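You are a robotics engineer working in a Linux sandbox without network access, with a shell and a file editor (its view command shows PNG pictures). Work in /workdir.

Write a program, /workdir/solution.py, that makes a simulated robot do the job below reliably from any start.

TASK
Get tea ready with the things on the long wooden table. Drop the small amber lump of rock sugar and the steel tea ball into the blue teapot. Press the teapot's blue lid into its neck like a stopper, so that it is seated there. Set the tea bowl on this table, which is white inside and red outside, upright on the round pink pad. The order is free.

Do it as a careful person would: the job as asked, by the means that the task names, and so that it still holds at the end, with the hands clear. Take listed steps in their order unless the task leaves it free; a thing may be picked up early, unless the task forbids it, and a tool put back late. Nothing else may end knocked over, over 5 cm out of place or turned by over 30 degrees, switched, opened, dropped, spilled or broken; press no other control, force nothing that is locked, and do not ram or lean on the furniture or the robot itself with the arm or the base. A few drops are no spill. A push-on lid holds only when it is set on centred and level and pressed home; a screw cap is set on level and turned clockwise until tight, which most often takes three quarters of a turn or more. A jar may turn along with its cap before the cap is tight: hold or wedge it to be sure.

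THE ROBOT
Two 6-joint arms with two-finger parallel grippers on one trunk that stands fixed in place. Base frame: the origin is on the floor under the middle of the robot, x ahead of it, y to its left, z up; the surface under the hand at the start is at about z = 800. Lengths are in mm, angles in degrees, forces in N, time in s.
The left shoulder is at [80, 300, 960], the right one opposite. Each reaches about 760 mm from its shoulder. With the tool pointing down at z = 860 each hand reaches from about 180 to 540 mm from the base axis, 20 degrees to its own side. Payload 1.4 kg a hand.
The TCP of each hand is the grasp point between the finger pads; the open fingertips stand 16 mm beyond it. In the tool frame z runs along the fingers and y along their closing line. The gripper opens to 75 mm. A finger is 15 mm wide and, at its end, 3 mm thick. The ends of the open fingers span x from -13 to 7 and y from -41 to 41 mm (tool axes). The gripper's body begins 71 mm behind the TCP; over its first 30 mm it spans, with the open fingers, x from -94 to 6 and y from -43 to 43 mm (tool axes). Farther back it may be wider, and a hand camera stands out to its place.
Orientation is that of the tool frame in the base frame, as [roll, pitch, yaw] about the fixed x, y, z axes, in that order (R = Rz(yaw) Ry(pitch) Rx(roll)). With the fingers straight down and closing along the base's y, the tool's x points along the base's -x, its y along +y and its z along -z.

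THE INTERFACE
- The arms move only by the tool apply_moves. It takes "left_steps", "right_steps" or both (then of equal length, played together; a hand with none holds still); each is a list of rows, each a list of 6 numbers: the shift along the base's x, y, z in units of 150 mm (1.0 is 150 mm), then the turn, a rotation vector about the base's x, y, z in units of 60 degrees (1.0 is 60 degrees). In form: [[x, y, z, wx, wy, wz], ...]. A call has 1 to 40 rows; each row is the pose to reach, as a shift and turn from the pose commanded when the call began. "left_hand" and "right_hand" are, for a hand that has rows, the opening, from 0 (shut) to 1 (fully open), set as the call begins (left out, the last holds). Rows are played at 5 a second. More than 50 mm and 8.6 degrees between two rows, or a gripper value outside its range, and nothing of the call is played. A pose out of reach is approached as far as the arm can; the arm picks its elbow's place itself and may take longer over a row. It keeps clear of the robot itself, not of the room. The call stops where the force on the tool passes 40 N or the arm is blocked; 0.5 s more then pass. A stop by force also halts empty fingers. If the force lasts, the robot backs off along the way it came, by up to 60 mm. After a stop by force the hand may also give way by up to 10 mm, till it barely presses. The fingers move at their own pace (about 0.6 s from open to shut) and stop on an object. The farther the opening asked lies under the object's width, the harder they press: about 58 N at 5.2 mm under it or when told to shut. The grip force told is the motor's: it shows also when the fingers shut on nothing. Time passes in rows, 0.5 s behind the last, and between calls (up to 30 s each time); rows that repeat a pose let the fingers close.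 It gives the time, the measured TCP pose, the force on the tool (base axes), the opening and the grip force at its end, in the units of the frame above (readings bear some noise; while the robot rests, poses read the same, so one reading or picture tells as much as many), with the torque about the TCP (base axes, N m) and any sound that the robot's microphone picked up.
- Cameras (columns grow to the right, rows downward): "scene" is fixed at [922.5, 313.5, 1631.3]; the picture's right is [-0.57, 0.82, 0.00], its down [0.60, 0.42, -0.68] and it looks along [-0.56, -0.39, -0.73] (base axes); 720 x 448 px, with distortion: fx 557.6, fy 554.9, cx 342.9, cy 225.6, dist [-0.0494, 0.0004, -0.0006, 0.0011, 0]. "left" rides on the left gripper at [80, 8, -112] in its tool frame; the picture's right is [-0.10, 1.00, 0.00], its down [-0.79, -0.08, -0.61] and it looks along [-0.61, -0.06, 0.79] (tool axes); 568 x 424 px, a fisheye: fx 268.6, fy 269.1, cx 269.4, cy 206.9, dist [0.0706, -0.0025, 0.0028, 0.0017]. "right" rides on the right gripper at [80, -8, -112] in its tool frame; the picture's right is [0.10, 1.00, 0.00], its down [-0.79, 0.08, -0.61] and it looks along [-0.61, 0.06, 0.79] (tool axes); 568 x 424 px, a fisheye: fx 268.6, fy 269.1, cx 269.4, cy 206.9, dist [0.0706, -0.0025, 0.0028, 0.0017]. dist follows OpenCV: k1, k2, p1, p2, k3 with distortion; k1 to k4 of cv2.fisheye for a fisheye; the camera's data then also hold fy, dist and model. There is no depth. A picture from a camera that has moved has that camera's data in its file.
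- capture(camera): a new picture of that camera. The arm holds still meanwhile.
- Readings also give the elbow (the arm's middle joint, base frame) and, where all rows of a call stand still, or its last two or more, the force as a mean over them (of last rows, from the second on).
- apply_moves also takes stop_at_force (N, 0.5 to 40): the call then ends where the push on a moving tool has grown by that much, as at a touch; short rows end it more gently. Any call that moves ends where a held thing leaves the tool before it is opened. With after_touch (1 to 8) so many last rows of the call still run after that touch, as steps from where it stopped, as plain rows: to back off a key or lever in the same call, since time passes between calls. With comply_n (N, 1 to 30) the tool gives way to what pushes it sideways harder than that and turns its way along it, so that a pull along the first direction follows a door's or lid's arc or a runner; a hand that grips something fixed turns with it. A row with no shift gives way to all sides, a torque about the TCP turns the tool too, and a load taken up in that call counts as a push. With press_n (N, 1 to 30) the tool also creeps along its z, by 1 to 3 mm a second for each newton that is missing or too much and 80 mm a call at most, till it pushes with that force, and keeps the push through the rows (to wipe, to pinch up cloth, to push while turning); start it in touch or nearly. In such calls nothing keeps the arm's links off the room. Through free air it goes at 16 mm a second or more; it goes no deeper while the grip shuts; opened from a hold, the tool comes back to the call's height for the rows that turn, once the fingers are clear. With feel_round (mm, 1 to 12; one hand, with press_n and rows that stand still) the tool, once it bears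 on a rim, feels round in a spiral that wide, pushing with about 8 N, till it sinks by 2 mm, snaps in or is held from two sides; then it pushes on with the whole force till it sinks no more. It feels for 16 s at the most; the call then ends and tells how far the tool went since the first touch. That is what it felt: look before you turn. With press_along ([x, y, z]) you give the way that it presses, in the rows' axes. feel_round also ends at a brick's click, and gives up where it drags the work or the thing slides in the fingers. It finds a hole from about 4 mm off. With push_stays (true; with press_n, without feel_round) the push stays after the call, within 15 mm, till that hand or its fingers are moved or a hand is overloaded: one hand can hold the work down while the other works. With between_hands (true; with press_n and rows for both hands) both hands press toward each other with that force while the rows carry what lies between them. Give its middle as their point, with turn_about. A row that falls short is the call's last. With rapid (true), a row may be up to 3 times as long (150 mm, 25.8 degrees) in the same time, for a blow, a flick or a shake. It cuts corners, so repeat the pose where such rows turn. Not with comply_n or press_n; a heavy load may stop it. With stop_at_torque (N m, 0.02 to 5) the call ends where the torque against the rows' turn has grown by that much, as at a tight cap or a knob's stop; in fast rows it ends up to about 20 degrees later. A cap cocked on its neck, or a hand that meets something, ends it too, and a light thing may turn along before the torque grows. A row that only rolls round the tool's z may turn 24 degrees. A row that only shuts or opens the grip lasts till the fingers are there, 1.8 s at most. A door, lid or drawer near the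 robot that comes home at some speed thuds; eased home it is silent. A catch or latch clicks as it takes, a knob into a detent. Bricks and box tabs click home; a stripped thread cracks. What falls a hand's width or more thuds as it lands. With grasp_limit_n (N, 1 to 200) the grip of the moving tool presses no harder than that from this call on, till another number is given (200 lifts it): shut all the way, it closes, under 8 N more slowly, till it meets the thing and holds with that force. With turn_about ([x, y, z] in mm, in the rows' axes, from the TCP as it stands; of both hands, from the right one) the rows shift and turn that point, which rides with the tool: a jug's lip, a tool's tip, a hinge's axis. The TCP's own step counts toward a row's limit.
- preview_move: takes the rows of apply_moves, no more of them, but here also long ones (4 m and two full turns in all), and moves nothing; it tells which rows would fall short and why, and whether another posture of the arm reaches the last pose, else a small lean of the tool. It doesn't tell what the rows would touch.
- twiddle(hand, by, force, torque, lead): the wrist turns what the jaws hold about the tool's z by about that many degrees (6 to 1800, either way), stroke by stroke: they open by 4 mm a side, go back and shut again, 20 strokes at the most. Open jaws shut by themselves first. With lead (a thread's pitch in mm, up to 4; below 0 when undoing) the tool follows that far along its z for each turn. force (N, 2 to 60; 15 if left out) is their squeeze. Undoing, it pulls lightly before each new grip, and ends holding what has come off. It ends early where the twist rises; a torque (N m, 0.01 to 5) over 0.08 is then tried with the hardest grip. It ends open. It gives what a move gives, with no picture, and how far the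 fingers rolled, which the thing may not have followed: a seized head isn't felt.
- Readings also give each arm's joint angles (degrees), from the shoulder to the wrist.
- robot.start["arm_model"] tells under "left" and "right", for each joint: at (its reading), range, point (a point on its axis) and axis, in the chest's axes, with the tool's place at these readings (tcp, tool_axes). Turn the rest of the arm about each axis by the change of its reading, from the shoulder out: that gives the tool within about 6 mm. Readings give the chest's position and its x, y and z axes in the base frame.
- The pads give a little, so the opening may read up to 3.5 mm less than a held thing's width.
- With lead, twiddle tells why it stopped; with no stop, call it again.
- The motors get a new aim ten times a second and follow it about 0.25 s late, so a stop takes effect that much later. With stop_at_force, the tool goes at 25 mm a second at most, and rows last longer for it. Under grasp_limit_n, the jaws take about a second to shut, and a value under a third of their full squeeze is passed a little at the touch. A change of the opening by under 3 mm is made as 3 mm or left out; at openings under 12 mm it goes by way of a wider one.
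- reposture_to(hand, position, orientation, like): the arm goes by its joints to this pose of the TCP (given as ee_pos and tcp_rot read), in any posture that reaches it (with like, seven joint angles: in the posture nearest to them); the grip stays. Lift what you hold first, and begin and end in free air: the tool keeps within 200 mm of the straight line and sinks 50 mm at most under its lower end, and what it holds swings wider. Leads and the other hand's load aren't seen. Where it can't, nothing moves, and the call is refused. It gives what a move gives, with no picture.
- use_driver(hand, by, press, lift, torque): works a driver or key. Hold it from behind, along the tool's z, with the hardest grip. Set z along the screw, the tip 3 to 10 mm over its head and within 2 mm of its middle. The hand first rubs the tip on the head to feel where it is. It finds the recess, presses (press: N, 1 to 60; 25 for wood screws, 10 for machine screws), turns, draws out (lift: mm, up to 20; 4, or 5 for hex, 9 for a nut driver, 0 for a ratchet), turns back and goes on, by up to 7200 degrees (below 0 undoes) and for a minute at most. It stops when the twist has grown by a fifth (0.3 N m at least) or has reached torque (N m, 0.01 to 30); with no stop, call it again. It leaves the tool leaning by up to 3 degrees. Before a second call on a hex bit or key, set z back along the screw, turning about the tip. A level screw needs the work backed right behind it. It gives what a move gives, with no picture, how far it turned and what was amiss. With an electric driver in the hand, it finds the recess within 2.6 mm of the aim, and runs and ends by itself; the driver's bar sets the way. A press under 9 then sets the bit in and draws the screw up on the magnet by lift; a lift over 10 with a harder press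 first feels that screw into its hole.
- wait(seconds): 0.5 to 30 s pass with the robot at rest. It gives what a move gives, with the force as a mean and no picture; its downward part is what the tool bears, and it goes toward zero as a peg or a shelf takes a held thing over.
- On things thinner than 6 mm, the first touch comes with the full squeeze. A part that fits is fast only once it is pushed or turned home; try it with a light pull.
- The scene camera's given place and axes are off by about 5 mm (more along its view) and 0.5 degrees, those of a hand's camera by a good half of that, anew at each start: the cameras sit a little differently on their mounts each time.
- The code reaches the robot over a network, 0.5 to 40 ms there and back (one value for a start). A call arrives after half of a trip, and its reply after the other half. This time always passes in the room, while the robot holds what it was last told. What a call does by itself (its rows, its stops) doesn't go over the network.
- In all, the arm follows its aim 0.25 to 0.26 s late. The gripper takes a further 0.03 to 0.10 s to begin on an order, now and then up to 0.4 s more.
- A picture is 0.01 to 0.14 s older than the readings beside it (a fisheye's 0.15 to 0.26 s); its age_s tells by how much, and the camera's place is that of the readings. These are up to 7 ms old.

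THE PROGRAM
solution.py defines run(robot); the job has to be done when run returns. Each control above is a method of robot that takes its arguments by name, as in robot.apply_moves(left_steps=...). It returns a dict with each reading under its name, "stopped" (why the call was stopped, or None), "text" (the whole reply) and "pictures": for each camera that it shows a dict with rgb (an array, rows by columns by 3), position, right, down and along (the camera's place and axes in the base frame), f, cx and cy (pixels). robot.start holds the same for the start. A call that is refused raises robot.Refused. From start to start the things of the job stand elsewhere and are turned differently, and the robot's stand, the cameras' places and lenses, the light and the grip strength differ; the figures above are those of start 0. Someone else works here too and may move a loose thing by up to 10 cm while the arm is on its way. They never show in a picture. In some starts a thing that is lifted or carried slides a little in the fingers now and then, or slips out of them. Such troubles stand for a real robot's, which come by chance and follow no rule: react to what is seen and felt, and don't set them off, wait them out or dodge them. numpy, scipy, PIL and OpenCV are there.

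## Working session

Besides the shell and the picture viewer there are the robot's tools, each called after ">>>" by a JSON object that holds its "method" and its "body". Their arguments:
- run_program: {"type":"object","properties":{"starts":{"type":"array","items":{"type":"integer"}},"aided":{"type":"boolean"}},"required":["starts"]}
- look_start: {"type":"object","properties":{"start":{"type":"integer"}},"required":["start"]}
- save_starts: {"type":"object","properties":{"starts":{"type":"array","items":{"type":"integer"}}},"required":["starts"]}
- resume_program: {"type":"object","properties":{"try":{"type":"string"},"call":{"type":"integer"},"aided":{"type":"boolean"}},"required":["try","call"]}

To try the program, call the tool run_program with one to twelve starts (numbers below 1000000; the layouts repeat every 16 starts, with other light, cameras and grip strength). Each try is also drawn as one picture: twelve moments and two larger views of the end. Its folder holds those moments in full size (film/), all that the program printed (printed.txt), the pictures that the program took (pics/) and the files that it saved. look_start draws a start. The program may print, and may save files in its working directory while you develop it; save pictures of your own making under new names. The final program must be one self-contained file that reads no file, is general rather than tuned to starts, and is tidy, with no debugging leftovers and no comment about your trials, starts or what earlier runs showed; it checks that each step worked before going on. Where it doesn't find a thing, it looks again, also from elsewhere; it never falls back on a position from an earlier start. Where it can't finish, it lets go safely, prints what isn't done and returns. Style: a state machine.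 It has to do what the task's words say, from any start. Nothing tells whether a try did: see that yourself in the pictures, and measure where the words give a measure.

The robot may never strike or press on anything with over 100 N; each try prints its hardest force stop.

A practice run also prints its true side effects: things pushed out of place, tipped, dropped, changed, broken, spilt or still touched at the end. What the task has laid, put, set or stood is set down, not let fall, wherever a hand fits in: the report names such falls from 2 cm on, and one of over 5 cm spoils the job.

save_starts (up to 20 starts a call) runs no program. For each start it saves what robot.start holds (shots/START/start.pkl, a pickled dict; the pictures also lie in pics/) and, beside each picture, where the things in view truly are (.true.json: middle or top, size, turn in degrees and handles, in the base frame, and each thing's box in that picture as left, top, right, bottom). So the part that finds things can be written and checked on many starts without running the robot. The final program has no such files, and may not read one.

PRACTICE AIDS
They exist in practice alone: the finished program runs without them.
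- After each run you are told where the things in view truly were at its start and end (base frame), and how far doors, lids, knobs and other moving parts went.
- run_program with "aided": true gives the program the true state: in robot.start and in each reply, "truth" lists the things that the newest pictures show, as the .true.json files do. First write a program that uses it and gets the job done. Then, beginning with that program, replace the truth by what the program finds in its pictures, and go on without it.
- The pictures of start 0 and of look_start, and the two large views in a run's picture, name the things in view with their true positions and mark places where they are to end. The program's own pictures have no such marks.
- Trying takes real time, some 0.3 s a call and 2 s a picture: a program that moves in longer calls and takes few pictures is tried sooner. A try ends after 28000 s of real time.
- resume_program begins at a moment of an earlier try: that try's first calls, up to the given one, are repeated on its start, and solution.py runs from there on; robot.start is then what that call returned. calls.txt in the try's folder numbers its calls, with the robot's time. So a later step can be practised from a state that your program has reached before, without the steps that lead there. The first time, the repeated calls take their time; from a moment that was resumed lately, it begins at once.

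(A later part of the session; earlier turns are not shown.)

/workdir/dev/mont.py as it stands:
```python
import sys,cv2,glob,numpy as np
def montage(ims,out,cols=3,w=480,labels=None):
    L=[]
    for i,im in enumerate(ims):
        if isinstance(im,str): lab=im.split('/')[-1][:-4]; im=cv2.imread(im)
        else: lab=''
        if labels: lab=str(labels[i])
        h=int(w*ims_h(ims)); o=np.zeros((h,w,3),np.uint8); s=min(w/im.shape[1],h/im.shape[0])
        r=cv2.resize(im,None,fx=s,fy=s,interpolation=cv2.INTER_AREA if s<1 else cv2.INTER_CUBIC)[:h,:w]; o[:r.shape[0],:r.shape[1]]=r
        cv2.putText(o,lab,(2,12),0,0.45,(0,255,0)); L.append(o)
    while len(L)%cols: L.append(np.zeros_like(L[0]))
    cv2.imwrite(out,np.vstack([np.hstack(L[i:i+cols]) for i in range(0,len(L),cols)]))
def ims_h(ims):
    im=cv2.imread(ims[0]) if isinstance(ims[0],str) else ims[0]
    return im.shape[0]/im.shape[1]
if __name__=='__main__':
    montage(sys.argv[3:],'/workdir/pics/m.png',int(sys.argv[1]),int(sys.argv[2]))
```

```bash
cd /workdir && cat src/c_atlas.py; cat dev/tail.py; cat dev/inject.py
```

```text
# ---------------------------------------------------------------------------------------------
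# The hands' true poses, from the table's grain
# ---------------------------------------------------------------------------------------------

FINGER_OUTLINE = np.array([[-42.5, -0.2, -38.0], [-14.0, -0.2, 0.0], [1.0, -0.2, 15.5], [4.8, -0.2, 16.0],
                           [4.8, 3.0, 16.0], [6.0, 4.9, -5.0], [6.0, 18.7, -42.0]])


def fit_mount(views, mount, gap):
    """The camera's pose in the tool frame, from the outlines of the open fingers."""
    ends = FINGER_OUTLINE + [0, gap / 2, 0]
    line = np.vstack([np.linspace(a, b, int(length(b - a) / 2) + 1, endpoint=False)
                      for a, b in zip(ends, ends[1:])])
    usable = np.r_[False, np.ones(len(line) - 2, bool), False]

    def predict(x):
        outlines = [views[0].project(points, mount.moved(x)) for points in (line[::-1], line * [1, -1, 1])]
        return [(view.contrast("finger"), np.ones_like(view.clear), uv, outward(uv), usable)
                for view in views for uv in outlines]

    x, share, _ = fit_edges(predict, [2.0] * 3 + [0.2] * 3, (14, 8, 4, 3), weakest=0.2)
    return mount.moved(x) if share > 0.3 else mount


class Linkage:
    """How an arm's true joints differ from the read ones: by offsets and by sag under weight."""

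    SPREAD = np.array([1.0, 1.0, 1.0, 2.5, 2.5, 2.5, 0.06, 0.1, 0.4, 0.4, 1.0, 1.0, 2.0])

    def __init__(self, chain, mount):
        self.chain, self.mount = chain, mount
        self.errors = np.zeros(len(self.SPREAD))
        self.anchor = None

    def bend(self, q):
        return self.errors[:6] + np.r_[0, self.errors[6:10] * self.chain.weight_torques(q)[1:5], 0]

    def modelled(self, q):
        return self.chain.forward(q + self.bend(q)).shifted(self.errors[10:])

    def slopes(self, q):
        """How the camera's pose changes with the errors."""
        tool, points, axes = self.chain.skeleton(q + self.bend(q))
        joints = np.vstack([np.radians(np.cross(axes, tool.place(self.mount.p) - points)).T, axes.T])
        return np.hstack([joints, (joints * self.chain.weight_torques(q))[:, 1:5], np.eye(6)[:, :3]])

    def rest(self, q):
        """What the last picture showed beyond the model; it fades with the distance from there."""
        if self.anchor is None:
            return np.zeros(6)
        return self.anchor[1] * np.exp(-np.sum((q - self.anchor[0]) ** 2) / 40.0 ** 2)

    def true_pose(self, q):
        return self.modelled(q).moved(self.rest(q))

    def rough_joints(self, poses):
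        """About the joint readings for each of a stack of poses."""
        q = self.chain.inverse(poses)
        return q - self.bend(q[np.argmax(self.chain.slack(q))])

    def joints(self, pose):
        """The joint readings at which the tool truly has this pose, or is as near to it as it gets."""
        q = self.chain.inverse(pose, 12)
        for _ in range(2):
            q = self.chain.inverse(pose.moved(-self.rest(q)).shifted(-self.errors[10:]), 12) - self.bend(q)
        return self.chain.confined(q)


def table_slopes(eye, points):
    """How the places that a camera sees on the table change with its pose."""
    ray = points - eye
    motions = np.concatenate([np.broadcast_to(np.eye(3), (len(ray), 3, 3)),
                              np.radians(np.cross(np.eye(3), ray[:, None]))], 1)
    return np.swapaxes(motions[..., :2] - motions[..., 2:] * (ray[:, :2] / ray[:, 2:])[:, None], 1, 2)


class Grain:
    """The wood grain in a view, laid out on the table's plane."""

    CORNER, CELL, SHAPE = np.array([190.0, -720.0]), 1.5, (512, 960)

    def __init__(self, view):
        self.view, self.pose = view, view.pose
        points = self.points(np.moveaxis(np.indices(np.array(self.SHAPE) // 4), 0, -1) * 4 + 1.5)
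        uv = view.project(points)
        blur = view.pixel_size(points) * length(points - view.pose.p) / max(view.pose.p[2] - TABLE, 1)
        red, blue, light = view.logs()
        usable = (sample(view.clear, uv) > 0.99) & (blur < 6)
        woody = usable & (np.abs(sample(red, uv) - 0.24) < 0.16) & (np.abs(sample(blue, uv) + 0.2) < 0.25)
        usual = [np.median(sample(m, uv[woody])) if woody.any() else 9 for m in (red, blue, light)]
        wood = np.uint8((np.abs(red - usual[0]) < 0.17) & (np.abs(blue - usual[1]) < 0.25)
                        & (np.abs(light - usual[2] + 0.1) < 0.8))
        wood = cv2.erode(cv2.morphologyEx(wood, cv2.MORPH_CLOSE, np.ones((3, 3))), np.ones((7, 7)))
        uv = cv2.resize(np.float32(uv), self.SHAPE[::-1])
        mask = np.float32(cv2.remap(wood * view.clear, uv, None, cv2.INTER_NEAREST)
                          * cv2.resize(np.float32(usable), self.SHAPE[::-1]) > 0.99)

        def smooth(image, cells):
            return (cv2.GaussianBlur(image * mask, (0, 0), cells)
                    / (cv2.GaussianBlur(mask, (0, 0), cells) + 1e-4))

        shade = cv2.remap(light, uv, None, cv2.INTER_LINEAR)
        detail = smooth(shade, 0.7) - smooth(shade, 6)
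        self.texture = np.float16(mask * detail / np.sqrt(smooth(detail ** 2, 8) + 1e-4))
        self.mask = mask > 0

    def points(self, cells):
        return np.concatenate([self.CORNER + cells * self.CELL, np.full_like(cells[..., :1], TABLE)], -1)

    def now(self, points):
        """Where these points of the layout lie by the view's present pose."""
        pose = self.view.pose
        ray = (points - self.pose.p) @ self.pose.R @ pose.R.T
        return pose.p + ray * (TABLE - pose.p[2]) / np.minimum(ray[:, 2:], -1)

    def compare(self, other, shrink, half, reach):
        """Places on the table, and how well the grain there fits the other's for each small shift."""
        mine, theirs, both = (cv2.resize(np.float32(a), None, fx=1 / shrink, fy=1 / shrink,
                                         interpolation=cv2.INTER_AREA)
                              for a in (self.texture, other.texture, self.mask & other.mask))
        shared = cv2.blur(both, (2 * half + 1,) * 2)
        edge = half + reach
        cells = [(i, j) for i in range(edge, mine.shape[0] - edge, half)
                 for j in range(edge, mine.shape[1] - edge, half) if shared[i, j] > 0.65]
        fits = [cv2.matchTemplate(theirs[i - edge:i + edge + 1, j - edge:j + edge + 1],
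                                  mine[i - half:i + half + 1, j - half:j + half + 1], cv2.TM_CCORR_NORMED)
                for i, j in cells]
        return (self.points((np.reshape(cells, (-1, 2)) + 0.5) * shrink - 0.5),
                np.reshape(fits, (-1, 2 * reach + 1, 2 * reach + 1)))

    def matches(self, other):
        """Pairs of places that show the same grain, and the uncertainty of each along x and y."""
        reach, found = 4, []
        for point, fit in zip(*self.compare(other, 1, 13, reach)):
            i, j = np.unravel_index(fit.argmax(), fit.shape)
            if fit[i, j] > 0.5 and 0 < min(i, j) and max(i, j) < 2 * reach:
                before, after = fit[[i - 1, i], [j, j - 1]], fit[[i + 1, i], [j, j + 1]]
                sharpness = 2 * fit[i, j] - before - after + 1e-4
                shift = (np.array([i, j]) - reach + 0.5 * (after - before) / sharpness) * self.CELL
                doubt = self.CELL * np.sqrt((1.02 - fit[i, j]) / sharpness / 8) + 0.4
                found.append(np.r_[point, point[:2] + shift, TABLE, doubt])
        return np.split(np.reshape(found, (-1, 8)), (3, 6), 1)


class Atlas:
    """A running estimate of all the cameras' poses and of both arms' errors."""

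    SCENE_SPREAD = np.array([4.0] * 3 + [0.4] * 3)
    MODEL_SPREAD = np.array([1.3] * 3 + [0.3] * 3)
    FIRST_KEPT, MOST_KEPT = 7, 20

    def __init__(self, scene, linkages):
        self.scene, self.linkages = scene, linkages
        self.grains = [Grain(scene)]
        self.first = len(Linkage.SPREAD) * len(linkages)
        self.information = np.diag(np.r_[np.tile(Linkage.SPREAD, len(linkages)), self.SCENE_SPREAD] ** -2)
        self.random = np.random.default_rng(0)

    def columns(self, index):
        return self.first + 6 * index + np.arange(6)

    def shift(self, step):
        for linkage, part in zip(self.linkages, np.split(step[:self.first], len(self.linkages))):
            linkage.errors = linkage.errors + part
        for grain, part in zip(self.grains, step[self.first:].reshape(-1, 6)):
            grain.view.pose = grain.view.pose.moved(part)

    def equations(self, linkage, q, pairs, scale):
        """Normal equations for the newest view, and how many of its matches agree with them."""
        view, own = self.grains[-1].view, self.columns(len(self.grains) - 1)
        size = len(Linkage.SPREAD)
        miss = (linkage.modelled(q) @ linkage.mount).step_to(view.pose)
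        terms = [(np.r_[own, self.linkages.index(linkage) * size + np.arange(size)],
                  np.hstack([np.eye(6), -linkage.slopes(q)]), miss, self.MODEL_SPREAD ** -2)]
        agreeing = 0
        for index, mine, theirs, doubt in pairs:
            other = self.grains[index]
            a, b = self.grains[-1].now(mine), other.now(theirs)
            miss = (a - b)[:, :2]
            off = length(miss / doubt)
            slopes = np.concatenate([table_slopes(view.pose.p, b), -table_slopes(other.view.pose.p, b)], -1)
            weight = 0.3 / doubt ** 2 / (1 + (off[:, None] / scale) ** 2)
            terms.append((np.r_[own, self.columns(index)], slopes.reshape(-1, 12), miss.ravel(), weight.ravel()))
            agreeing += np.sum(off < 1.5)
        matrix, pull = np.zeros_like(self.information), np.zeros(len(self.information))
        for columns, slopes, miss, weight in terms:
            matrix[np.ix_(columns, columns)] += (slopes.T * weight) @ slopes
            pull[columns] -= (slopes.T * weight) @ miss
        return matrix, pull, agreeing

    def neighbours(self):
        """The scene's grain and the earlier ones that share most of the newest."""
        newest = self.grains[-1].mask[::8, ::8]
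        shared = [np.sum(newest & grain.mask[::8, ::8]) for grain in self.grains[1:-1]]
        return [0] + [i + 1 for i in np.argsort(shared)[::-1][:3] if shared[i] > 20]

    def rough_step(self, covariance):
        """The change of the newest view's pose, within its uncertainty, at which its grain fits best."""
        grain, reach, cell = self.grains[-1], 15, 2 * Grain.CELL
        places, fits = (np.concatenate(part) for part in zip(
            *(grain.compare(self.grains[i], 2, 10, reach) for i in self.neighbours())))
        if len(places) < 4:
            return np.zeros(6)
        sheet = np.float32(np.pad(np.maximum(fits, 0) ** 2, ((0, 0), (1, 1), (1, 1)))).reshape(-1, 2 * reach + 3)
        slopes, prior = table_slopes(grain.pose.p, places) / cell, np.linalg.inv(covariance)
        mean, spread = np.zeros(6), 1.5 * covariance
        for count in (4000, 1500, 1000, 600, 600, 600):
            steps = self.random.multivariate_normal(mean, spread, count)
            cells = (np.float32(steps) @ np.float32(slopes).reshape(-1, 6).T).reshape(count, -1, 2)
            cells = np.clip(cells, -reach - 1, reach + 1) + reach + 1
            cells[..., 0] += np.arange(len(places)) * (2 * reach + 3)
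            score = sample(sheet, cells[..., ::-1]).sum(1) - 0.08 * np.sum(steps @ prior * steps, 1)
            best = steps[np.argsort(score)[-25:]]
            mean, spread = best[-8:].mean(0), 1.2 * np.cov(best.T) + 1e-4 * np.eye(6)
        return mean

    def settle(self, linkage, q, pairs, drift):
        """Solve with these matches; drift sums up how far the estimate has moved."""
        for scale in (4, 2, 1, 1):
            matrix, pull, agreeing = self.equations(linkage, q, pairs, scale)
            step = np.linalg.solve(self.information + matrix, pull - self.information @ drift)
            self.shift(step)
            drift += step
        return matrix, agreeing

    def make_room(self):
        """Keep the first and the latest views only, with what the others have told."""
        for grain in self.grains:
            grain.view.maps.clear()
        if len(self.grains) >= self.MOST_KEPT:
            gone = self.columns(self.FIRST_KEPT)
            told = self.information[gone]
            reduced = self.information - told.T @ np.linalg.solve(told[:, gone], told)
            self.information = np.delete(np.delete(reduced, gone, 0), gone, 1)
            del self.grains[self.FIRST_KEPT]

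    def add(self, view, linkage, q):
        """Give a hand camera's view its true pose.  Returns how many matches bear it out."""
        self.make_room()
        view.pose = linkage.modelled(q) @ linkage.mount
        self.information = np.pad(self.information, (0, 6))
        self.grains.append(Grain(view))
        matrix = self.equations(linkage, q, [], 1)[0]
        covariance = np.linalg.inv(self.information + matrix)[-6:, -6:]
        drift = np.zeros(len(self.information))
        for _ in range(3):
            step = self.rough_step(covariance)
            view.pose = view.pose.moved(step)
            self.grains[-1] = Grain(view)
            if length(step[:3]) + 4 * length(step[3:]) < 6:
                break
        pairs = [(i, *self.grains[-1].matches(self.grains[i])) for i in self.neighbours()]
        matrix, agreeing = self.settle(linkage, q, pairs, drift)
        if agreeing < max(8, 0.4 * sum(len(pair[1]) for pair in pairs)):
            matrix, agreeing = self.settle(linkage, q, [], drift)
        self.information += matrix
        self.grains[-1] = Grain(view)
        linkage.anchor = (q, linkage.modelled(q).step_to(view.pose @ linkage.mount.inverse()))
        return agreeing



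# ---- dev only ----
import pickle as _pk, traceback as _tb, time as _time
np.set_printoptions(suppress=True,linewidth=200,precision=1)
import builtins as _b
_T=[]
def print(*a):
    l=' '.join(str(x) for x in a); _T.append(l)
    if _LIVE[0]: _b.print(l)
    elif not l.startswith((' ','#')): _b.print(_n(),l.replace('; the commanded pose is now the measured one','')[:150])
_LIVE=[False]
def _strip(o):
    o=dict(o)
    if 'pictures' in o: o['pictures']={c:{k:v for k,v in p.items() if k!='rgb'} for c,p in o['pictures'].items()}
    return o
class Rec:
    def __init__(s,robot):
        st=dict(robot.start)
        if type(robot).__name__!='Replay' and (len(st.get('pictures',{}))<3 or 'arm_model' not in st):
            _b.print('resumed', 'arm_model' in st, list(st.get('pictures',{})))
            st['pictures']={c:robot.capture(camera=c)['pictures'][c] for c in ('scene','left','right')}
            if 'arm_model' not in st: st['arm_model']=_pk.load(open('/workdir/shots/34/start.pkl','rb'))['arm_model']
        s.r=robot; s.log=[('start',{},_strip(st))]; s.start=st; s.Refused=robot.Refused
    def __getattr__(s,n):
        f=getattr(s.r,n)
        def g(**k):
            o=f(**k); s.log.append((n,k,_strip(o)))
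            extra=[l[:260] for l in o.get('text','').split('\n') if l.strip() and not l.startswith(('left_','right_','time','chest','stops so far')) and 'joints allow' not in l and not l.startswith('stopped in row')]
            if n!='capture' and (o.get('stopped') or extra): print('  #%d'%(len(s.log)-1),'!!',o.get('stopped'),extra)
            return o
        return g
_R=[None]
def _n(): return '#%d'%(len(_R[0].log)-1)
def _wrap(cls,name,post=None,pre=None):
    if not hasattr(cls,name): return
    f=getattr(cls,name)
    def g(self,*a,**k):
        c=pre(self,*a,**k) if pre else None
        r=f(self,*a,**k)
        if post: post(self,r,c,*a,**k)
        return r
    g.__name__=name; setattr(cls,name,g)
for _s in ('survey','choose','fetch','carry','drop','confirm_drop','seat','set_down','recover','search','press','park','make_room'):
    _wrap(TeaMaker,_s,pre=lambda self,*a,_s=_s,**k: print(_n(),'STATE',_s,self.thing and self.thing.name))
_last={'c':[],'all':[]}
_wrap(Thing,'search',post=lambda self,r,c,*a,**k: _last.update(peaks=r))
_wrap(Thing,'fit',post=lambda self,r,c,*a,**k: _last['all'].append(r[1]))
for _c in (Lump,Thing): _wrap(_c,'refine',post=lambda self,r,c,*a,**k: _last['c'].append(r))
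def _loc(self,r,c,t,views,*a,**k):
    sc=([None] if c is not None else [])+[p[1] for p in _last['peaks']]
    print('  ',_n(),'locate',t.name,len(views),r,t.pose.p if r else '',(t.pose.p-c.p) if r and c is not None else '',
          ' '.join('(%s %.2f %.1f%s)'%('K' if p is None else '%.2f'%p,f[1],f[2],'' if r and length(f[0].p-t.pose.p)<5 else ' @%d,%d'%tuple(f[0].p[:2])) for p,f in zip(sc,_last['c']) if f[1]>.25 or not r or p is None))
_wrap(World,'locate',pre=lambda self,t,*a,**k: (_last.update(c=[]),t.pose)[1],post=_loc)
_wrap(World,'measure_load',pre=lambda self,arm,*a,**k: arm.held,post=lambda self,r,c,arm,*a,**k: print('  ',_n(),'load',r,c.step_to(arm.held),'at',(arm.pose@arm.held).p,'tilt %.1f'%angle_between((arm.pose@arm.held).R[:,2],UP),'fits',' '.join('%.2f'%f for f in _last['all'][-5:])) if arm.load in (self.lid,self.bowl) else None)
_wrap(Atlas,'add',pre=lambda self,v,l,q: l.true_pose(q)@l.mount,post=lambda self,r,c,v,l,q: print('  ',_n(),'look',r,c.step_to(v.pose)) if r<60 or length(c.step_to(v.pose)[:3])>3 else None)
_wrap(Arm,'grip',post=lambda self,r,c,g,**k: print('  ',_n(),'grip',self.side,g,'->',self.gap,self.reply[self.side+'_finger_force'],self.pose.p,'lean %.0f'%angle_between(self.pose.R[:,2],-UP)))
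_wrap(Arm,'settle',post=lambda self,r,c,g,*a,**k: print('  ',_n(),'settled',self.pose.step_to(g)) if length(self.pose.step_to(g)[:3])>2.5 else None)
_wrap(Arm,'exert',pre=lambda self,f:self.pose,post=lambda self,r,c,f: print('  ',_n(),'exert',f,'felt',r,'moved',c.step_to(self.pose)))
_wrap(Teapot,'is_covered',post=lambda self,r,c,v: print('  ',_n(),'covered',r))
def run(robot):
    cv2.setNumThreads(1)
    _LIVE[0]=type(robot).__name__=='Replay'; _R[0]=Rec(robot); _R.append(TeaMaker(_R[0]))
    try: _R[-1].run()
    finally:
        print('END calls',len(_R[0].log),'cpu %.0f'%_time.process_time(),'MB',__import__('resource').getrusage(0).ru_maxrss//1024)
        if type(robot).__name__!='Replay': _pk.dump(_R[0].log,open('log.pkl','wb')); open('trace.txt','w').write('\n'.join(_T)+'\n')

# ---- dev only: lose the load part way through the first carry of chosen things ----
_rng=np.random.default_rng(int(abs(__import__('os').getpid())))
_todo={'tea ball':1,'sugar':1,'lid':1,'tea bowl':1}
_follow=Arm.follow
def _lossy(self,path,stride,gap=None):
    if self.load and stride==28 and _todo.get(self.load.name) and len(path)>6:
        _todo[self.load.name]-=1; n=int(len(path)*_rng.uniform(.15,.95))+1
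        _follow(self,path[:max(n,2)],stride,gap); print(_n(),'INJECT',self.load.name,'at',self.load_pose.p)
        self.play([self.aim]*3,self.gap+9); self.play([self.aim]*6,0)
        raise Setback('injected loss')
    _follow(self,path,stride,gap)
Arm.follow=_lossy
```

```bash
cd /workdir && grep -l -i "left the\|leaves\|not in the hand\|slip" runs/*/printed.txt runs/*/trace.txt 2>/dev/null | head -30; for r in runs/027_start38 runs/028_start46; do echo == $r; grep -n -B8 -A4 "Setback" $r/trace.txt | cut -c1-200 | head -70; done
```

```text
runs/013_start3/printed.txt
runs/014_start3/printed.txt
runs/015_start3/printed.txt
runs/016_start1/printed.txt
runs/019_start4/printed.txt
runs/021_start22/printed.txt
runs/027_start38/printed.txt
runs/028_start46/printed.txt
runs/031_start5/printed.txt
runs/021_start22/trace.txt
runs/027_start38/trace.txt
runs/028_start46/trace.txt
runs/031_start5/trace.txt
== runs/027_start38
40-   #61 locate lid 1 True [ 396.1 -211.3  799.5] [-2.6  2.4 -1.3] (K 0.53 1.0) (0.68 0.55 1.0)
41-   #63 locate lid 1 True [ 395.4 -210.3  800.3] [-0.7  0.9  0.8] (K 0.35 1.0) (0.66 0.37 1.0)
42-   #66 locate lid 1 True [ 395.9 -211.2  799.5] [ 0.5 -0.8 -0.8] (K 0.58 1.0) (0.71 0.53 1.0)
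43-   #67 grip left 0 -> 20.9 58.2 [ 393.2 -207.5  845.4] lean 38
44-#68 STATE carry lid
45-   #69 load None [-1.4 -1.3 -0.8  1.2 -0.9 -0.9] at [ 393.2 -210.5  833.4] tilt 1.8 fits 0.70 0.63 0.57 0.63 0.19
46-#69 STATE seat lid
47-  #70 !! stopped in row 13 (left hand): the held thing left the tool; the commanded pose is now the measured one ['heard: thud']
48:Setback: the left arm has stopped: stopped in row 13 (left hand): the held thing left the tool; the commanded pose is now the measured one
49-#70 STATE recover lid
50-   #71 grip left 30 -> 30.0 0.1 [448.8 -28.3 992.7] lean 38
51-#72 STATE choose lid
52-   #74 covered False
--
76-#109 STATE choose lid
77-#111 STATE fetch tea bowl
78-   #113 locate tea bowl 1 True [282.2 128.7 800.8] [-2.6  3.6  0.5] (K 0.80 0.9) (0.72 0.73 0.9) (0.45 0.47 0.3 @397,132) (0.45 0.33 0.2 @413,101)
79-   #114 settled [-1.3  0.1 -2.9  0.4  0.9  0.2]
80-   #115 locate tea bowl 1 True [281.9 129.8 801.1] [-0.3  1.1  0.3] (K 0.78 0.8) (0.79 0.70 0.8)
81-   #117 locate tea bowl 1 True [282.  133.2 801.3] [0.2 3.4 0.2] (K 0.79 0.7) (0.76 0.85 0.7)
82-   #120 grip left 0 -> 6.0 35.0 [313.1 175.2 846.6] lean 45
83-  #121 !! stopped in row 5 (left hand): the held thing left the tool; the commanded pose is now the measured one []
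84:Setback: the left arm has stopped: stopped in row 5 (left hand): the held thing left the tool; the commanded pose is now the measured one
85-#121 STATE recover tea bowl
86-   #122 grip left 14 -> 14.0 0.0 [313.7 176.7 883.1] lean 45
87-#123 STATE choose tea bowl
88-   #125 locate tea bowl 1 True [268.3  94.3 800.5]  (0.73 0.87 0.9)
== runs/028_start46
43-   #62 settled [ 3.1  0.4  1.9 -0.  -0.5 -0.2]
44-   #63 locate lid 1 True [ 465.7 -170.8  801.9] [-1.   0.   1.2] (K 0.57 1.0) (0.76 0.40 1.0)
45-   #65 locate lid 1 True [ 465.7 -171.1  801.7] [-0.1 -0.3 -0.1] (K 0.50 0.9) (0.72 0.50 0.9)
46-   #67 grip right 0 -> 21.0 55.2 [ 465.4 -171.2  847.9] lean 38
47-#68 STATE carry lid
48-   #69 load None [ 1.2 -0.4  1.2  0.1 -1.7 -0.1] at [ 469.1 -170.6  835.9] tilt 1.8 fits 0.89 0.81 0.76 0.69 0.23
49-#69 STATE seat lid
50-  #70 !! stopped in row 18 (right hand): the held thing left the tool; the commanded pose is now the measured one ['heard: thud']
51:Setback: the right arm has stopped: stopped in row 18 (right hand): the held thing left the tool; the commanded pose is now the measured one
52-#70 STATE recover lid
53-   #71 grip right 30 -> 30.0 0.1 [ 456.7   58.5 1013.6] lean 36
54-#72 STATE choose lid
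55-   #74 covered False
```

```bash
cd /workdir && cat dev/inpot.py dev/replay.py dev/base.py dev/t_plan.py; ls runs | tr '\n' ' '
```

```text
# crops of the last views into the open teapot (the look after each drop, first look of seat) -> pics/m.png
import sys,os,re; sys.path.insert(0,'/workdir/dev')
from replay import *
from mont import montage
ims=[];labs=[]
for r in sum((sorted(glob.glob('/workdir/runs/'+a)) for a in sys.argv[1:]),[]):
    L=load_log(r); tr=open(r+'/trace.txt').read()
    for m in re.finditer(r'#(\d+) STATE confirm_drop (.*)',tr):
        for i in (int(m[1])-3,int(m[1])+1):
            while L[i][0]!='capture': i-=1
            im=cv2.imread(list(L[i][2]['pictures'].values())[0]['file'])[60:360,120:420]; ims.append((255*(im/255.)**.6).astype(np.uint8)); labs.append(r.split('_')[-1]+' '+m[2]+' #%d'%i)
if os.path.exists('/workdir/pics/m.png'): os.remove('/workdir/pics/m.png')
montage(ims,'/workdir/pics/m.png',4,300,labs)
# replays a logged run offline with the present src (or the run's own solution.py with own=True)
import sys,os,glob,pickle,cv2,numpy as np
class Stop(BaseException): pass
def load_log(run):
    L=pickle.load(open(run+'/log.pkl','rb')); pics=[f for f in sorted(glob.glob(run+'/pics/*.png'),key=lambda f:int(os.path.basename(f).split('_')[0])) if not os.path.basename(f).startswith('000')]
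    for c,p in L[0][2]['pictures'].items(): p['file']=f'{run}/pics/000_{c}.png'
    it=iter(pics)
    for n,k,o in L[1:]:
        for c,p in o.get('pictures',{}).items(): p['file']=next(it)
    return L
def with_rgb(o):
    o=dict(o); o['pictures']={c:dict(p,rgb=cv2.imread(p['file'])[...,::-1].copy()) for c,p in o.get('pictures',{}).items()}; return o
class Replay:
    replay=1
    class Refused(Exception): pass
    def __init__(s,run,until=None): s.L=load_log(run); s.i=0; s.start=with_rgb(s.L[0][2]); s.until=until or len(s.L)-1
    def __getattr__(s,n):
        def g(**k):
            if s.i>=s.until: raise Stop()
            s.i+=1
            if s.L[s.i][0]!=n or s.L[s.i][1].get('camera')!=k.get('camera'): print('DIVERGED at',s.i,n,s.L[s.i][0]); raise Stop()
            return with_rgb(s.L[s.i][2])
        return g
def replay(run,until=None,own=False,quiet=False,patch=None):
    G={'__name__':'sol'}
    files=[run+'/solution.py'] if own else sorted(glob.glob('/workdir/src/[a-z]_*.py'))+['/workdir/dev/tail.py']
    for f in files: exec(compile(open(f).read(),f,'exec'),G)
    if quiet: G['print']=lambda *a,**k:None
    if patch: patch(G)
    try: G['run'](Replay(run,until))
    except Stop: pass
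    return G,G['_R'][-1]
if __name__=='__main__':
    replay(sys.argv[1],int(sys.argv[2]) if len(sys.argv)>2 else None)
import sys,pickle,json,glob,time; sys.path.insert(0,'/workdir/dev')
for _f in sorted(glob.glob('/workdir/src/[a-z]_*.py')): exec(compile(open(_f).read(),_f,'exec'))
from mont import montage
from lib import start,truth
np.set_printoptions(suppress=True,linewidth=200,precision=2)
def rd(o,s): return Pose(np.array(o[s+'_ee_pos']),Rotation.from_euler('xyz',o[s+'_tcp_rot'],degrees=True).as_matrix())
def bgr(v,g=0.7): return (255*(v.rgb/255)**g).astype(np.uint8)[...,::-1].copy()

from replay import load_log
NAMES={'pad':'quilted pot pad','teapot':'teapot','tea bowl':'tea bowl','lid':'teapot lid','sugar':'rock sugar lump','tea ball':'filled tea ball'}
def cached(run):
    V=pickle.load(open(run+'/views.pkl','rb')); L=load_log(run); T={}
    for i,(n,k,o) in enumerate(L):
        for c,p in o.get('pictures',{}).items(): T[p['file'].split('/')[-1]]={t['name']:t for t in o.get('truth',[])}
    for d in V: d['truth']=T[d['pic']['file'].split('/')[-1]]; d['run']=run.split('/')[-1]
    return V
def view_of(d):
    v=View(dict(d['pic'],rgb=cv2.imread(d['pic']['file'])[...,::-1])); v.pose=Pose(*d['pose']); sh=v.clear.shape
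    v.clear=np.float32(np.unpackbits(d['clear'])[:sh[0]*sh[1]].reshape(sh)); v.past_hand=np.float32(np.unpackbits(d['past'])[:sh[0]*sh[1]].reshape(sh)); return v
def world_of(d):
    w=World.__new__(World); w.things=tea_things(); w.pad,w.pot,w.bowl,w.lid,w.sugar,w.ball=w.things
    for t in w.things: t.pose=Pose(*d['things'][t.name]) if t.name in d['things'] else None
    w.by={t.name:t for t in w.things}; return w
def draw(v,thing,pose,im=None,col=(0,255,0),Z=1):
    im=cv2.resize(bgr(v),None,fx=Z,fy=Z,interpolation=cv2.INTER_CUBIC) if im is None else im
    for o in thing.outlines:
        P=o.points(pose,v.pose.p,60)
        for u,s in zip(v.project(P),np.broadcast_to(o.shown(pose,v.pose.p,P),60)):
            if s: cv2.circle(im,tuple(np.round((u+.5)*Z-.5).astype(int)),1 if Z>1 else 0,col,-1)
    return im
def crop(im,v,p,half,Z=1):
    u=(v.project(p)*Z).astype(int); h=int(half/v.pixel_size(p)*Z); return cv2.getRectSubPix(im,(2*h,2*h),tuple(map(float,u)))
exec(open('/workdir/dev/base.py').read())
N=['quilted pot pad','teapot','tea bowl','teapot lid','rock sugar lump','filled tea ball']
class Fake:
    def __init__(s,st): s.start=st
def desc(arm,pose):
    q=arm.chain.inverse(pose); return 'lean %2.0f yaw %3.0f roll %4.0f slack %2.0f'%(angle_between(pose.R[:,2],-UP),q[4],q[5],arm.chain.slack(q))
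def layout(i):
    w=World(Fake(start(i))); T=truth(i)
    for k in range(i+16,76,16): T={**truth(k),**T}
    for th,n in zip(w.things,N): th.pose=Pose(np.r_[T[n]['centre'][:2],TABLE],about(2,T[n].get('yaw',0)))
    return w
def go(w,i,only=None):
    for th in (w.ball,w.sugar,w.lid,w.bowl):
        t0=time.time()
        if not only or th.name in only:
            ch=plan_pick(w,th)[1]
            if ch is None: print(i,'nopick',th.pose.p); continue
            arm,pose=ch
            held=pose.inverse()@th.pose
            c,p2=plan_delivery(w,arm,th,held); tag=''
            if p2 is None: c,p2=plan_parking(w,arm,th,held); tag='PARK'
            end=(p2@held).place([0,0,th.outlines[0].height if th in (w.ball,w.sugar) else 0])
            print(i,'%-8s'%th.name,arm.side[0],desc(arm,pose),'room %3.0f'%w.clearance(arm,pose[None],th.opening,(th,))[0],'| cost %.1f'%c,desc(arm,p2),(end-(w.pad if th is w.bowl else w.pot).pose.p).round(0),tag,'%.1fs'%(time.time()-t0),flush=True)
        if th is w.lid: th.pose=Pose(w.pot.seat,np.eye(3))
        elif th is not w.bowl: th.pose=None
if __name__=='__main__':
    for i in map(int,sys.argv[1:]): go(layout(i),i)
002_start0 003_start0 007_start1 007_start2 008_start1 009_start21 009_start3 010_start21 010_start3 011_start0 011_start10 011_start11 011_start12 011_start13 011_start3 011_start4 011_start5 011_start6 011_start7 011_start8 011_start9 012_start14 012_start15 012_start17 012_start18 012_start20 012_start22 012_start23 012_start26 012_start28 012_start31 012_start41 012_start43 013_start3 014_start3 015_start3 016_start1 016_start3 017_start0 017_start2 017_start4 017_start5 017_start6 017_start7 018_start2 018_start4 018_start6 018_start8 019_start10 019_start11 019_start12 019_start13 019_start14 019_start15 019_start4 019_start9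 020_start11 020_start13 020_start17 020_start19 020_start4 020_start9 021_start20 021_start21 021_start22 021_start23 021_start24 021_start3 022_start25 022_start26 022_start27 022_start28 022_start29 022_start30 023_start32 023_start33 023_start34 023_start35 023_start36 023_start37 024_start34 025_start34 026_start34 027_start38 027_start39 027_start40 027_start42 027_start44 027_start45 028_start46 028_start47 028_start48 028_start49 028_start50 028_start51 029_start52 029_start53 029_start54 029_start55 029_start56 029_start57 030_start58 030_start59 030_start60 030_start61 030_start62 030_start63 031_start0 031_start1 031_start12 031_start2 031_start5 031_start7 032_start64 032_start65 
```

```bash
cd /workdir && sed -n 1,60p runs/031_start1/trace.txt | cut -c1-220; python3 dev/inpot.py '030_start5[89]' '030_start6[01]'
```

```text
#0 STATE survey None
   #13 look 316 [-3.3 -1.   1.6 -0.4  1.1  3. ]
   #13 look 420 [-2.5 -1.2  1.5 -0.   0.1 -0.4]
   #13 look 412 [-3.9  2.5 -0.3  0.4 -0.3 -2.5]
   #13 locate pad 5 True [ 737.2 -113.5  799.2]  (0.73 0.46 2.5)
   #13 locate teapot 5 True [ 470.2 -133.6  800.5]  (0.52 0.61 9.9)
   #13 locate tea bowl 5 True [337.2 -70.7 799.8]  (0.76 0.85 3.3)
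   #13 locate lid 5 True [ 490.4 -326.5  801.3]  (0.89 0.82 3.2)
   #13 locate sugar 5 True [525.2 120.1 800.3]  (0.87 0.73 4.0)
   #13 locate tea ball 5 True [426.6 187.9 799.7]  (0.64 0.76 4.5)
#13 STATE choose None
#14 STATE fetch tea ball
   #16 look 442 [-1.6 -3.4 -6.  -1.1 -0.1  0.2]
   #16 locate tea ball 1 True [427.3 189.2 799.8] [0.7 1.3 0.1] (K 0.63 1.0) (0.61 0.65 1.0) (0.46 0.58 1.0)
   #17 settled [ 1.8  2.3  1.5  0.6 -0.1 -0.1]
   #18 locate tea ball 1 True [428.4 189.3 800.3] [1.1 0.1 0.4] (K 0.50 1.0) (0.53 0.48 1.0) (0.42 0.53 1.0) (0.33 0.38 1.0 @435,200)
   #20 locate tea ball 1 True [429.3 190.4 800. ] [ 0.9  1.1 -0.3] (K 0.65 1.0) (0.48 0.62 1.0) (0.47 0.37 1.0 @442,213) (0.43 0.72 1.0) (0.40 0.28 1.0 @450,228)
   #23 grip right 0 -> 39.0 16.6 [425.  186.  818.7] lean 38
#24 STATE carry tea ball
#25 STATE drop tea ball
#26 INJECT tea ball at [ 442.3 -143.7  998.5]
Setback: injected loss
#28 STATE recover tea ball
   #29 grip right 52 -> 52.5 0.2 [ 445.3 -141.2 1018.2] lean 20
#30 STATE confirm_drop tea ball
   #33 locate tea ball 2 False   (0.32 0.30 1.9 @598,-119)
#33 STATE choose tea ball
#34 STATE fetch sugar
   #36 locate sugar 1 True [527.7 121.2 799.3] [ 2.5  1.1 -1. ] (K 0.75 1.0) (0.83 0.72 1.0)
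   #38 locate sugar 1 True [527.5 121.4 799.5] [-0.2  0.2  0.2] (K 0.67 1.0) (0.83 0.67 1.0)
   #40 locate sugar 1 True [527.8 121.6 799.5] [0.3 0.2 0. ] (K 0.72 1.0) (0.83 0.72 1.0)
   #41 grip left 0 -> 18.0 8.2 [528.3 120.3 818.8] lean 17
#42 STATE carry sugar
#43 STATE drop sugar
#44 INJECT sugar at [ 441.4 -106.8 1022.6]
  #45 !! None ['heard: thud']
Setback: injected loss
#46 STATE recover sugar
   #47 grip left 29 -> 29.0 0.0 [ 433.9 -101.2 1041.7] lean 41
#48 STATE choose sugar
   #50 locate sugar 1 False   
#50 STATE search sugar
   #52 locate sugar 1 False   
   #54 locate sugar 2 False   
   #56 locate sugar 2 False   
   #58 locate sugar 2 False   
   #60 locate sugar 2 False   
   #62 locate sugar 2 False   
   #64 locate sugar 2 False   
   #67 locate sugar 1 False   
   #69 locate sugar 2 False   
   #71 locate sugar 2 False   
   #73 locate sugar 2 False   
   #75 locate sugar 2 False   
   #77 locate sugar 2 False   
   #79 locate sugar 2 False   
Setback: the sugar is nowhere to be seen
#80 STATE recover sugar
#81 STATE choose sugar
#83 STATE fetch tea bowl
```

View /workdir/pics/m.png

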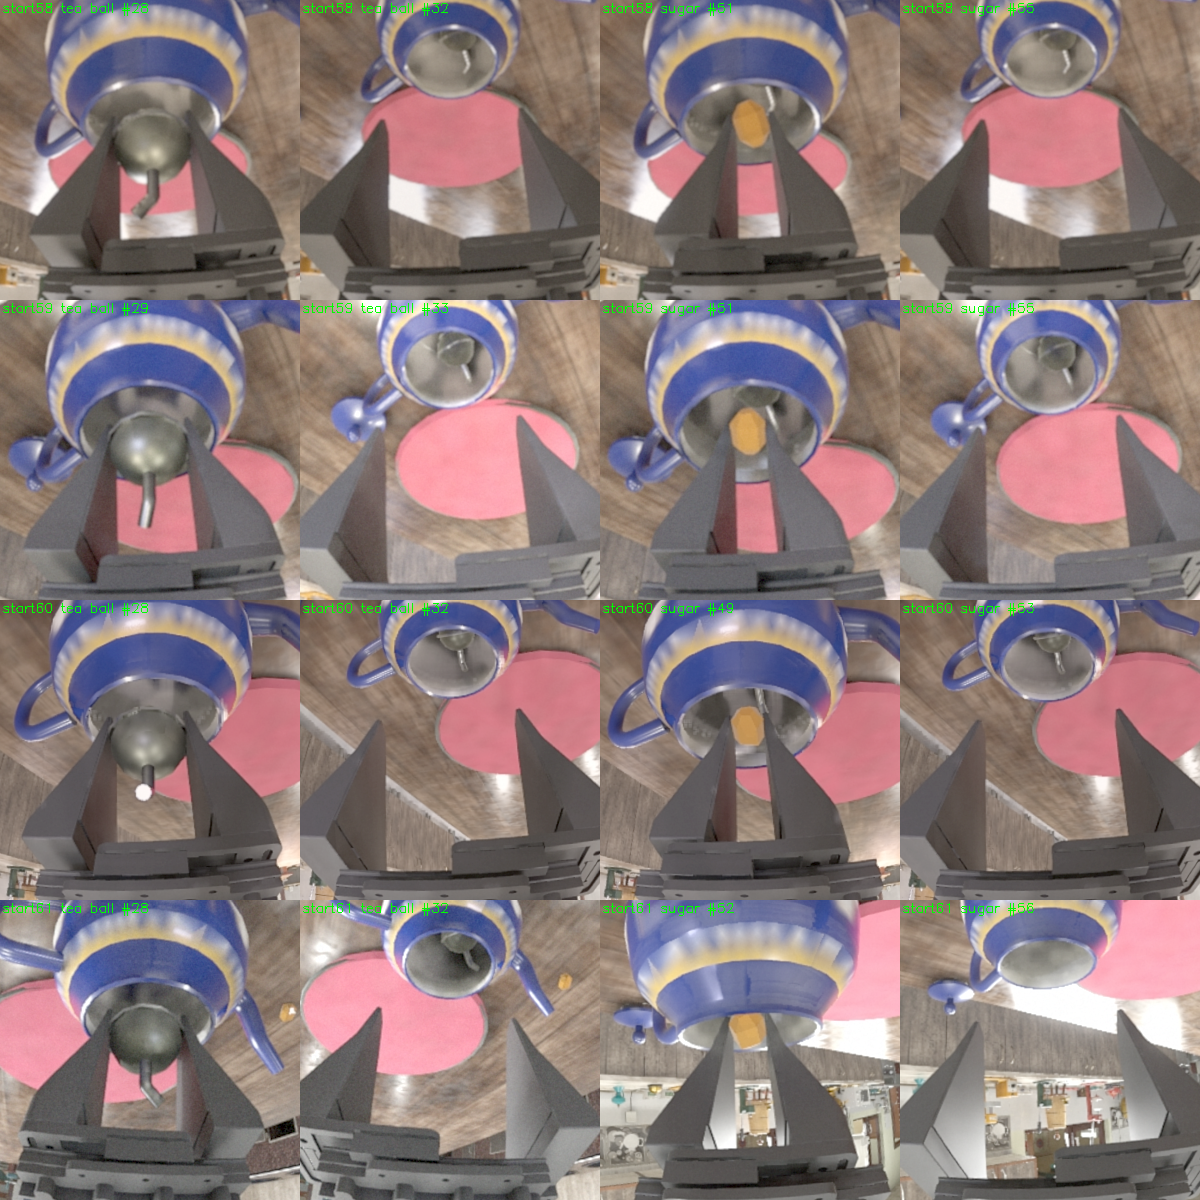

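```bash
cd /workdir && for r in 013_start3 014_start3 015_start3 016_start1 019_start4 021_start22; do echo == $r; grep -h -i -B2 -A3 "left the\|not in the hand" runs/$r/printed.txt | cut -c1-190 | head -14; done; grep -h "locate teapot" runs/027_start38/trace.txt | head -2;  grep -h "locate teapot" runs/028_start46/trace.txt | head -2; grep -h "locate lid" runs/027_start38/trace.txt runs/028_start46/trace.txt | cut -c1-100
```

```text
== 013_start3
   #78 settled [-0.8 -0.6 -1.1 -0.   0.1  0.3]
   #79 grip left 0 -> 9.7 49.7 [581.7 214.  818. ] lean 16
Setback: the sugar is not in the hand
#79 STATE recover ['sugar']
Not done: the sugar is not in its place.
Not done: the lid is not in its place.
== 014_start3
  #71 !! None ["right joints allow a turn about the tool's z of: [120.0, -120.0]"]
#71 STATE seat ['lid']
  #72 !! stopped in row 8 (right hand): the held thing left the tool; the commanded pose is now the measured one ["right joints allow a turn about the tool's z of: [120.0, -120.0]", 'stopped
Setback: the right arm stopped: stopped in row 8 (right hand): the held thing left the tool; the commanded pose is now the measured one
#72 STATE recover ['lid']
Not done: the lid is not in its place.
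Not done: the tea bowl is not in its place.
== 015_start3
   #67 grip right 0 -> 20.7 50.3 [ 444.4 -219.   844.7] lean 28
#68 STATE seat ['lid']
  #69 !! stopped in row 5 (right hand): the held thing left the tool; the commanded pose is now the measured one []
Setback: the right arm stopped: stopped in row 5 (right hand): the held thing left the tool; the commanded pose is now the measured one
#69 STATE recover ['lid']
   #70 grip right 48 -> 47.7 0.0 [ 450.3 -218.1  928.8] lean 35
#71 STATE choose ['lid']
== 016_start1
   #25 locate tea ball 1 True [441.3 213.  800.5] [4.6 3.4 0.8] (0.44 0.40 1.0) (0.47 0.42 1.0 @467,255) (0.44 0.42 1.0 @472,263) (0.40 0.27 1.0 @444,218)
   #27 grip right 0 -> 0.0 41.6 [440.6 211.3 820.4] lean 42
Setback: the tea ball is not in the hand
#27 STATE recover ['tea ball']
   #28 grip right 70 -> 69.8 0.0 [440.  210.9 818.2] lean 42
#29 STATE choose ['tea ball']
--
   #84 locate lid 1 True [ 491.1 -325.7  799.9] [ 0.2 -0.1 -1.4] (0.71 0.42 0.9)
   #85 grip right 0 -> 20.8 55.8 [ 488.3 -326.   847.2] lean 22
  #86 !! stopped in row 5 (right hand): the held thing left the tool; the commanded pose is now the measured one []
Setback: the right arm has stopped: stopped in row 5 (right hand): the held thing left the tool; the commanded pose is now the measured one
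#86 STATE recover ['lid']
   #87 grip right 48 -> 47.5 0.1 [ 489.3 -325.6  880.9] lean 22
#88 STATE choose ['lid']
== 019_start4
#60 Setback: the sugar is not where it was
#71 Setback: the sugar is not where it was
#84 Setback: the right arm has stopped: stopped in row 5 (right hand): the held thing left the tool
#123 Setback: the sugar is not where it was
== 021_start22
#76 Setback: the left arm has stopped: stopped in row 5 (left hand): the held thing left the tool
#140 END calls 141 cpu 33 MB 390
   #13 locate teapot 5 True [429.6 151.  800.5]  (0.45 0.66 9.1)
   #27 locate teapot 1 True [428.3 151.2 801. ] [-1.3  0.2  0.4] (K 0.61 2.2) (0.43 0.61 2.2)
   #13 locate teapot 5 True [484.8  84.7 800.4]  (0.52 0.57 7.6)
   #25 locate teapot 1 True [483.5  83.9 798.7] [-1.3 -0.8 -1.6] (K 0.62 2.3)
   #13 locate lid 5 True [ 398.7 -213.7  800.9]  (0.87 0.78 3.6)
   #61 locate lid 1 True [ 396.1 -211.3  799.5] [-2.6  2.4 -1.3] (K 0.53 1.0) (0.68 0.55 1.0)
   #63 locate lid 1 True [ 395.4 -210.3  800.3] [-0.7  0.9  0.8] (K 0.35 1.0) (0.66 0.37 1.0)
   #66 locate lid 1 True [ 395.9 -211.2  799.5] [ 0.5 -0.8 -0.8] (K 0.58 1.0) (0.71 0.53 1.0)
   #74 locate lid 1 True [450.8 -87.6 800.1]  (0.78 0.88 1.0) (0.74 0.77 0.5 @384,77)
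   #76 locate lid 1 True [452.2 -87.7 801.5] [ 1.3 -0.1  1.4] (K 0.68 1.0) (0.83 0.73 1.0)
   #78 locate lid 1 True [451.8 -87.5 801.1] [-0.3  0.2 -0.4] (K 0.58 1.0) (0.82 0.70 1.0)
   #84 locate lid 1 True [452.  -87.4 800.5] [ 0.2  0.1 -0.5] (K 0.48 0.8) (0.69 0.64 0.8)
   #13 locate lid 5 True [ 470.9 -169.1  800.6]  (0.85 0.78 4.4)
   #61 locate lid 1 True [ 466.7 -170.8  800.7] [-4.2 -1.6  0. ] (K 0.55 1.0) (0.76 0.62 1.0)
   #63 locate lid 1 True [ 465.7 -170.8  801.9] [-1.   0.   1.2] (K 0.57 1.0) (0.76 0.40 1.0)
   #65 locate lid 1 True [ 465.7 -171.1  801.7] [-0.1 -0.3 -0.1] (K 0.50 0.9) (0.72 0.50 0.9)
   #74 locate lid 1 True [411.2  26.5 800.1]  (0.64 0.68 0.4) (0.60 0.32 0.6 @393,219)
   #76 locate lid 1 True [407.4  27.1 799.7] [-3.8  0.6 -0.4] (K 0.59 0.5) (0.71 0.56 0.5)
   #78 locate lid 1 True [407.2  27.  800.2] [-0.2 -0.1  0.5] (K 0.75 0.5) (0.71 0.54 0.5)
   #84 locate lid 1 True [406.9  27.7 799.9] [-0.3  0.7 -0.2] (K 0.65 0.4) (0.71 0.65 0.4)
```

```bash
cd /workdir && for s in 0 1 2 5 7 12; do echo == $s; grep -h "INJECT\|locate teapot 5" runs/031_start$s/trace.txt | cut -c1-100; tail -4 runs/031_start$s/printed.txt | cut -c1-120; done; cat dev/show.py
```

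```text
== 0
   #13 locate teapot 5 True [488.3  57.3 800.1]  (0.47 0.68 8.7)
#24 INJECT tea ball at [390.4 174.  906. ]
#91 INJECT sugar at [492.8 203.7 945.7]
#139 INJECT lid at [ 448.3 -128.4  938.8]
#192 INJECT tea bowl at [470.6  61.3 991.4]
#93 Setback: injected loss
#141 Setback: injected loss
#194 Setback: injected loss
#225 END calls 226 cpu 53 MB 347
== 1
   #13 locate teapot 5 True [ 470.2 -133.6  800.5]  (0.52 0.61 9.9)
#26 INJECT tea ball at [ 442.3 -143.7  998.5]
#44 INJECT sugar at [ 441.4 -106.8 1022.6]
#94 INJECT tea bowl at [548.3 -33.7 954.5]
#208 INJECT lid at [ 470.7 -179.9  969.5]
#396 Setback: no hand can take the lid
#397 Not done: the sugar is not known to be in the teapot.
#397 Not done: the lid is not known to be seated in the teapot's neck.
#397 END calls 398 cpu 130 MB 349
== 2
   #13 locate teapot 5 True [ 477.8 -207.3  799.8]  (0.41 0.60 7.6)
#24 INJECT tea ball at [ 455.8 -182.8  970.3]
#77 INJECT sugar at [478.2 -82.2 957. ]
#124 INJECT lid at [ 581.1 -321.3  936.6]
#180 INJECT tea bowl at [ 726.  -214.   868.3]
#79 Setback: injected loss
#126 Setback: injected loss
#182 Setback: injected loss
#209 END calls 210 cpu 47 MB 360
== 5
   #13 locate teapot 5 True [414.2  26.7 800.6]  (0.48 0.70 10.2)
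#27 INJECT tea ball at [ 401.3   36.5 1013.9]
#47 INJECT sugar at [477.4 181.4 904.2]
#88 INJECT lid at [435.3 -27.2 992.2]
#137 INJECT tea bowl at [512.5 -46.3 928.5]
#208 Setback: the lid is not where it was
#214 Setback: the lid is not where it was
#217 Not done: the lid is not known to be seated in the teapot's neck.
#217 END calls 218 cpu 47 MB 326
== 7
   #13 locate teapot 5 True [423.1 191.2 800.9]  (0.42 0.68 9.2)
#24 INJECT tea ball at [393.5 386.8 915.9]
#73 INJECT sugar at [412.2 208.8 980.1]
#93 INJECT lid at [472.7 -72.8 887.5]
#141 INJECT tea bowl at [295.7 148.9 978.8]
#75 Setback: injected loss
#95 Setback: injected loss
#143 Setback: injected loss
#169 END calls 170 cpu 44 MB 356
== 12
   #13 locate teapot 5 True [523.6 180.9 800. ]  (0.47 0.71 9.4) (0.39 0.30 6.8 @526,189)
#26 INJECT tea ball at [523.6 240.5 966. ]
#73 INJECT sugar at [ 527.4  197.6 1048.8]
#94 INJECT lid at [412.7  11.5 871. ]
#144 INJECT tea bowl at [558.3 158.6 977.4]
#219 Setback: the tea bowl is not where it was
#225 Setback: the tea bowl is not where it was
#228 Not done: the tea bowl is not known to be upright on the pad.
#228 END calls 229 cpu 64 MB 388
# show.py cols width run:call ... -> pics/m.png
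import sys,os; sys.path.insert(0,'/workdir/dev')
from replay import *
from mont import montage
ims=[];labs=[];C={}
for a in sys.argv[3:]:
    r,cs=a.split(':'); r=glob.glob('/workdir/runs/'+r)[0]; L=C.setdefault(r,None) or load_log(r); C[r]=L
    for c in cs.split(','):
        i=int(c)
        while L[i][0]!='capture': i-=1
        im=cv2.imread(list(L[i][2]['pictures'].values())[0]['file']); ims.append((255*(im/255.)**.75).astype(np.uint8)); labs.append(r.split('/')[-1]+' #%d'%i)
if os.path.exists('/workdir/pics/m.png'): os.remove('/workdir/pics/m.png')
montage(ims,'/workdir/pics/m.png',int(sys.argv[1]),int(sys.argv[2]),labs)
```

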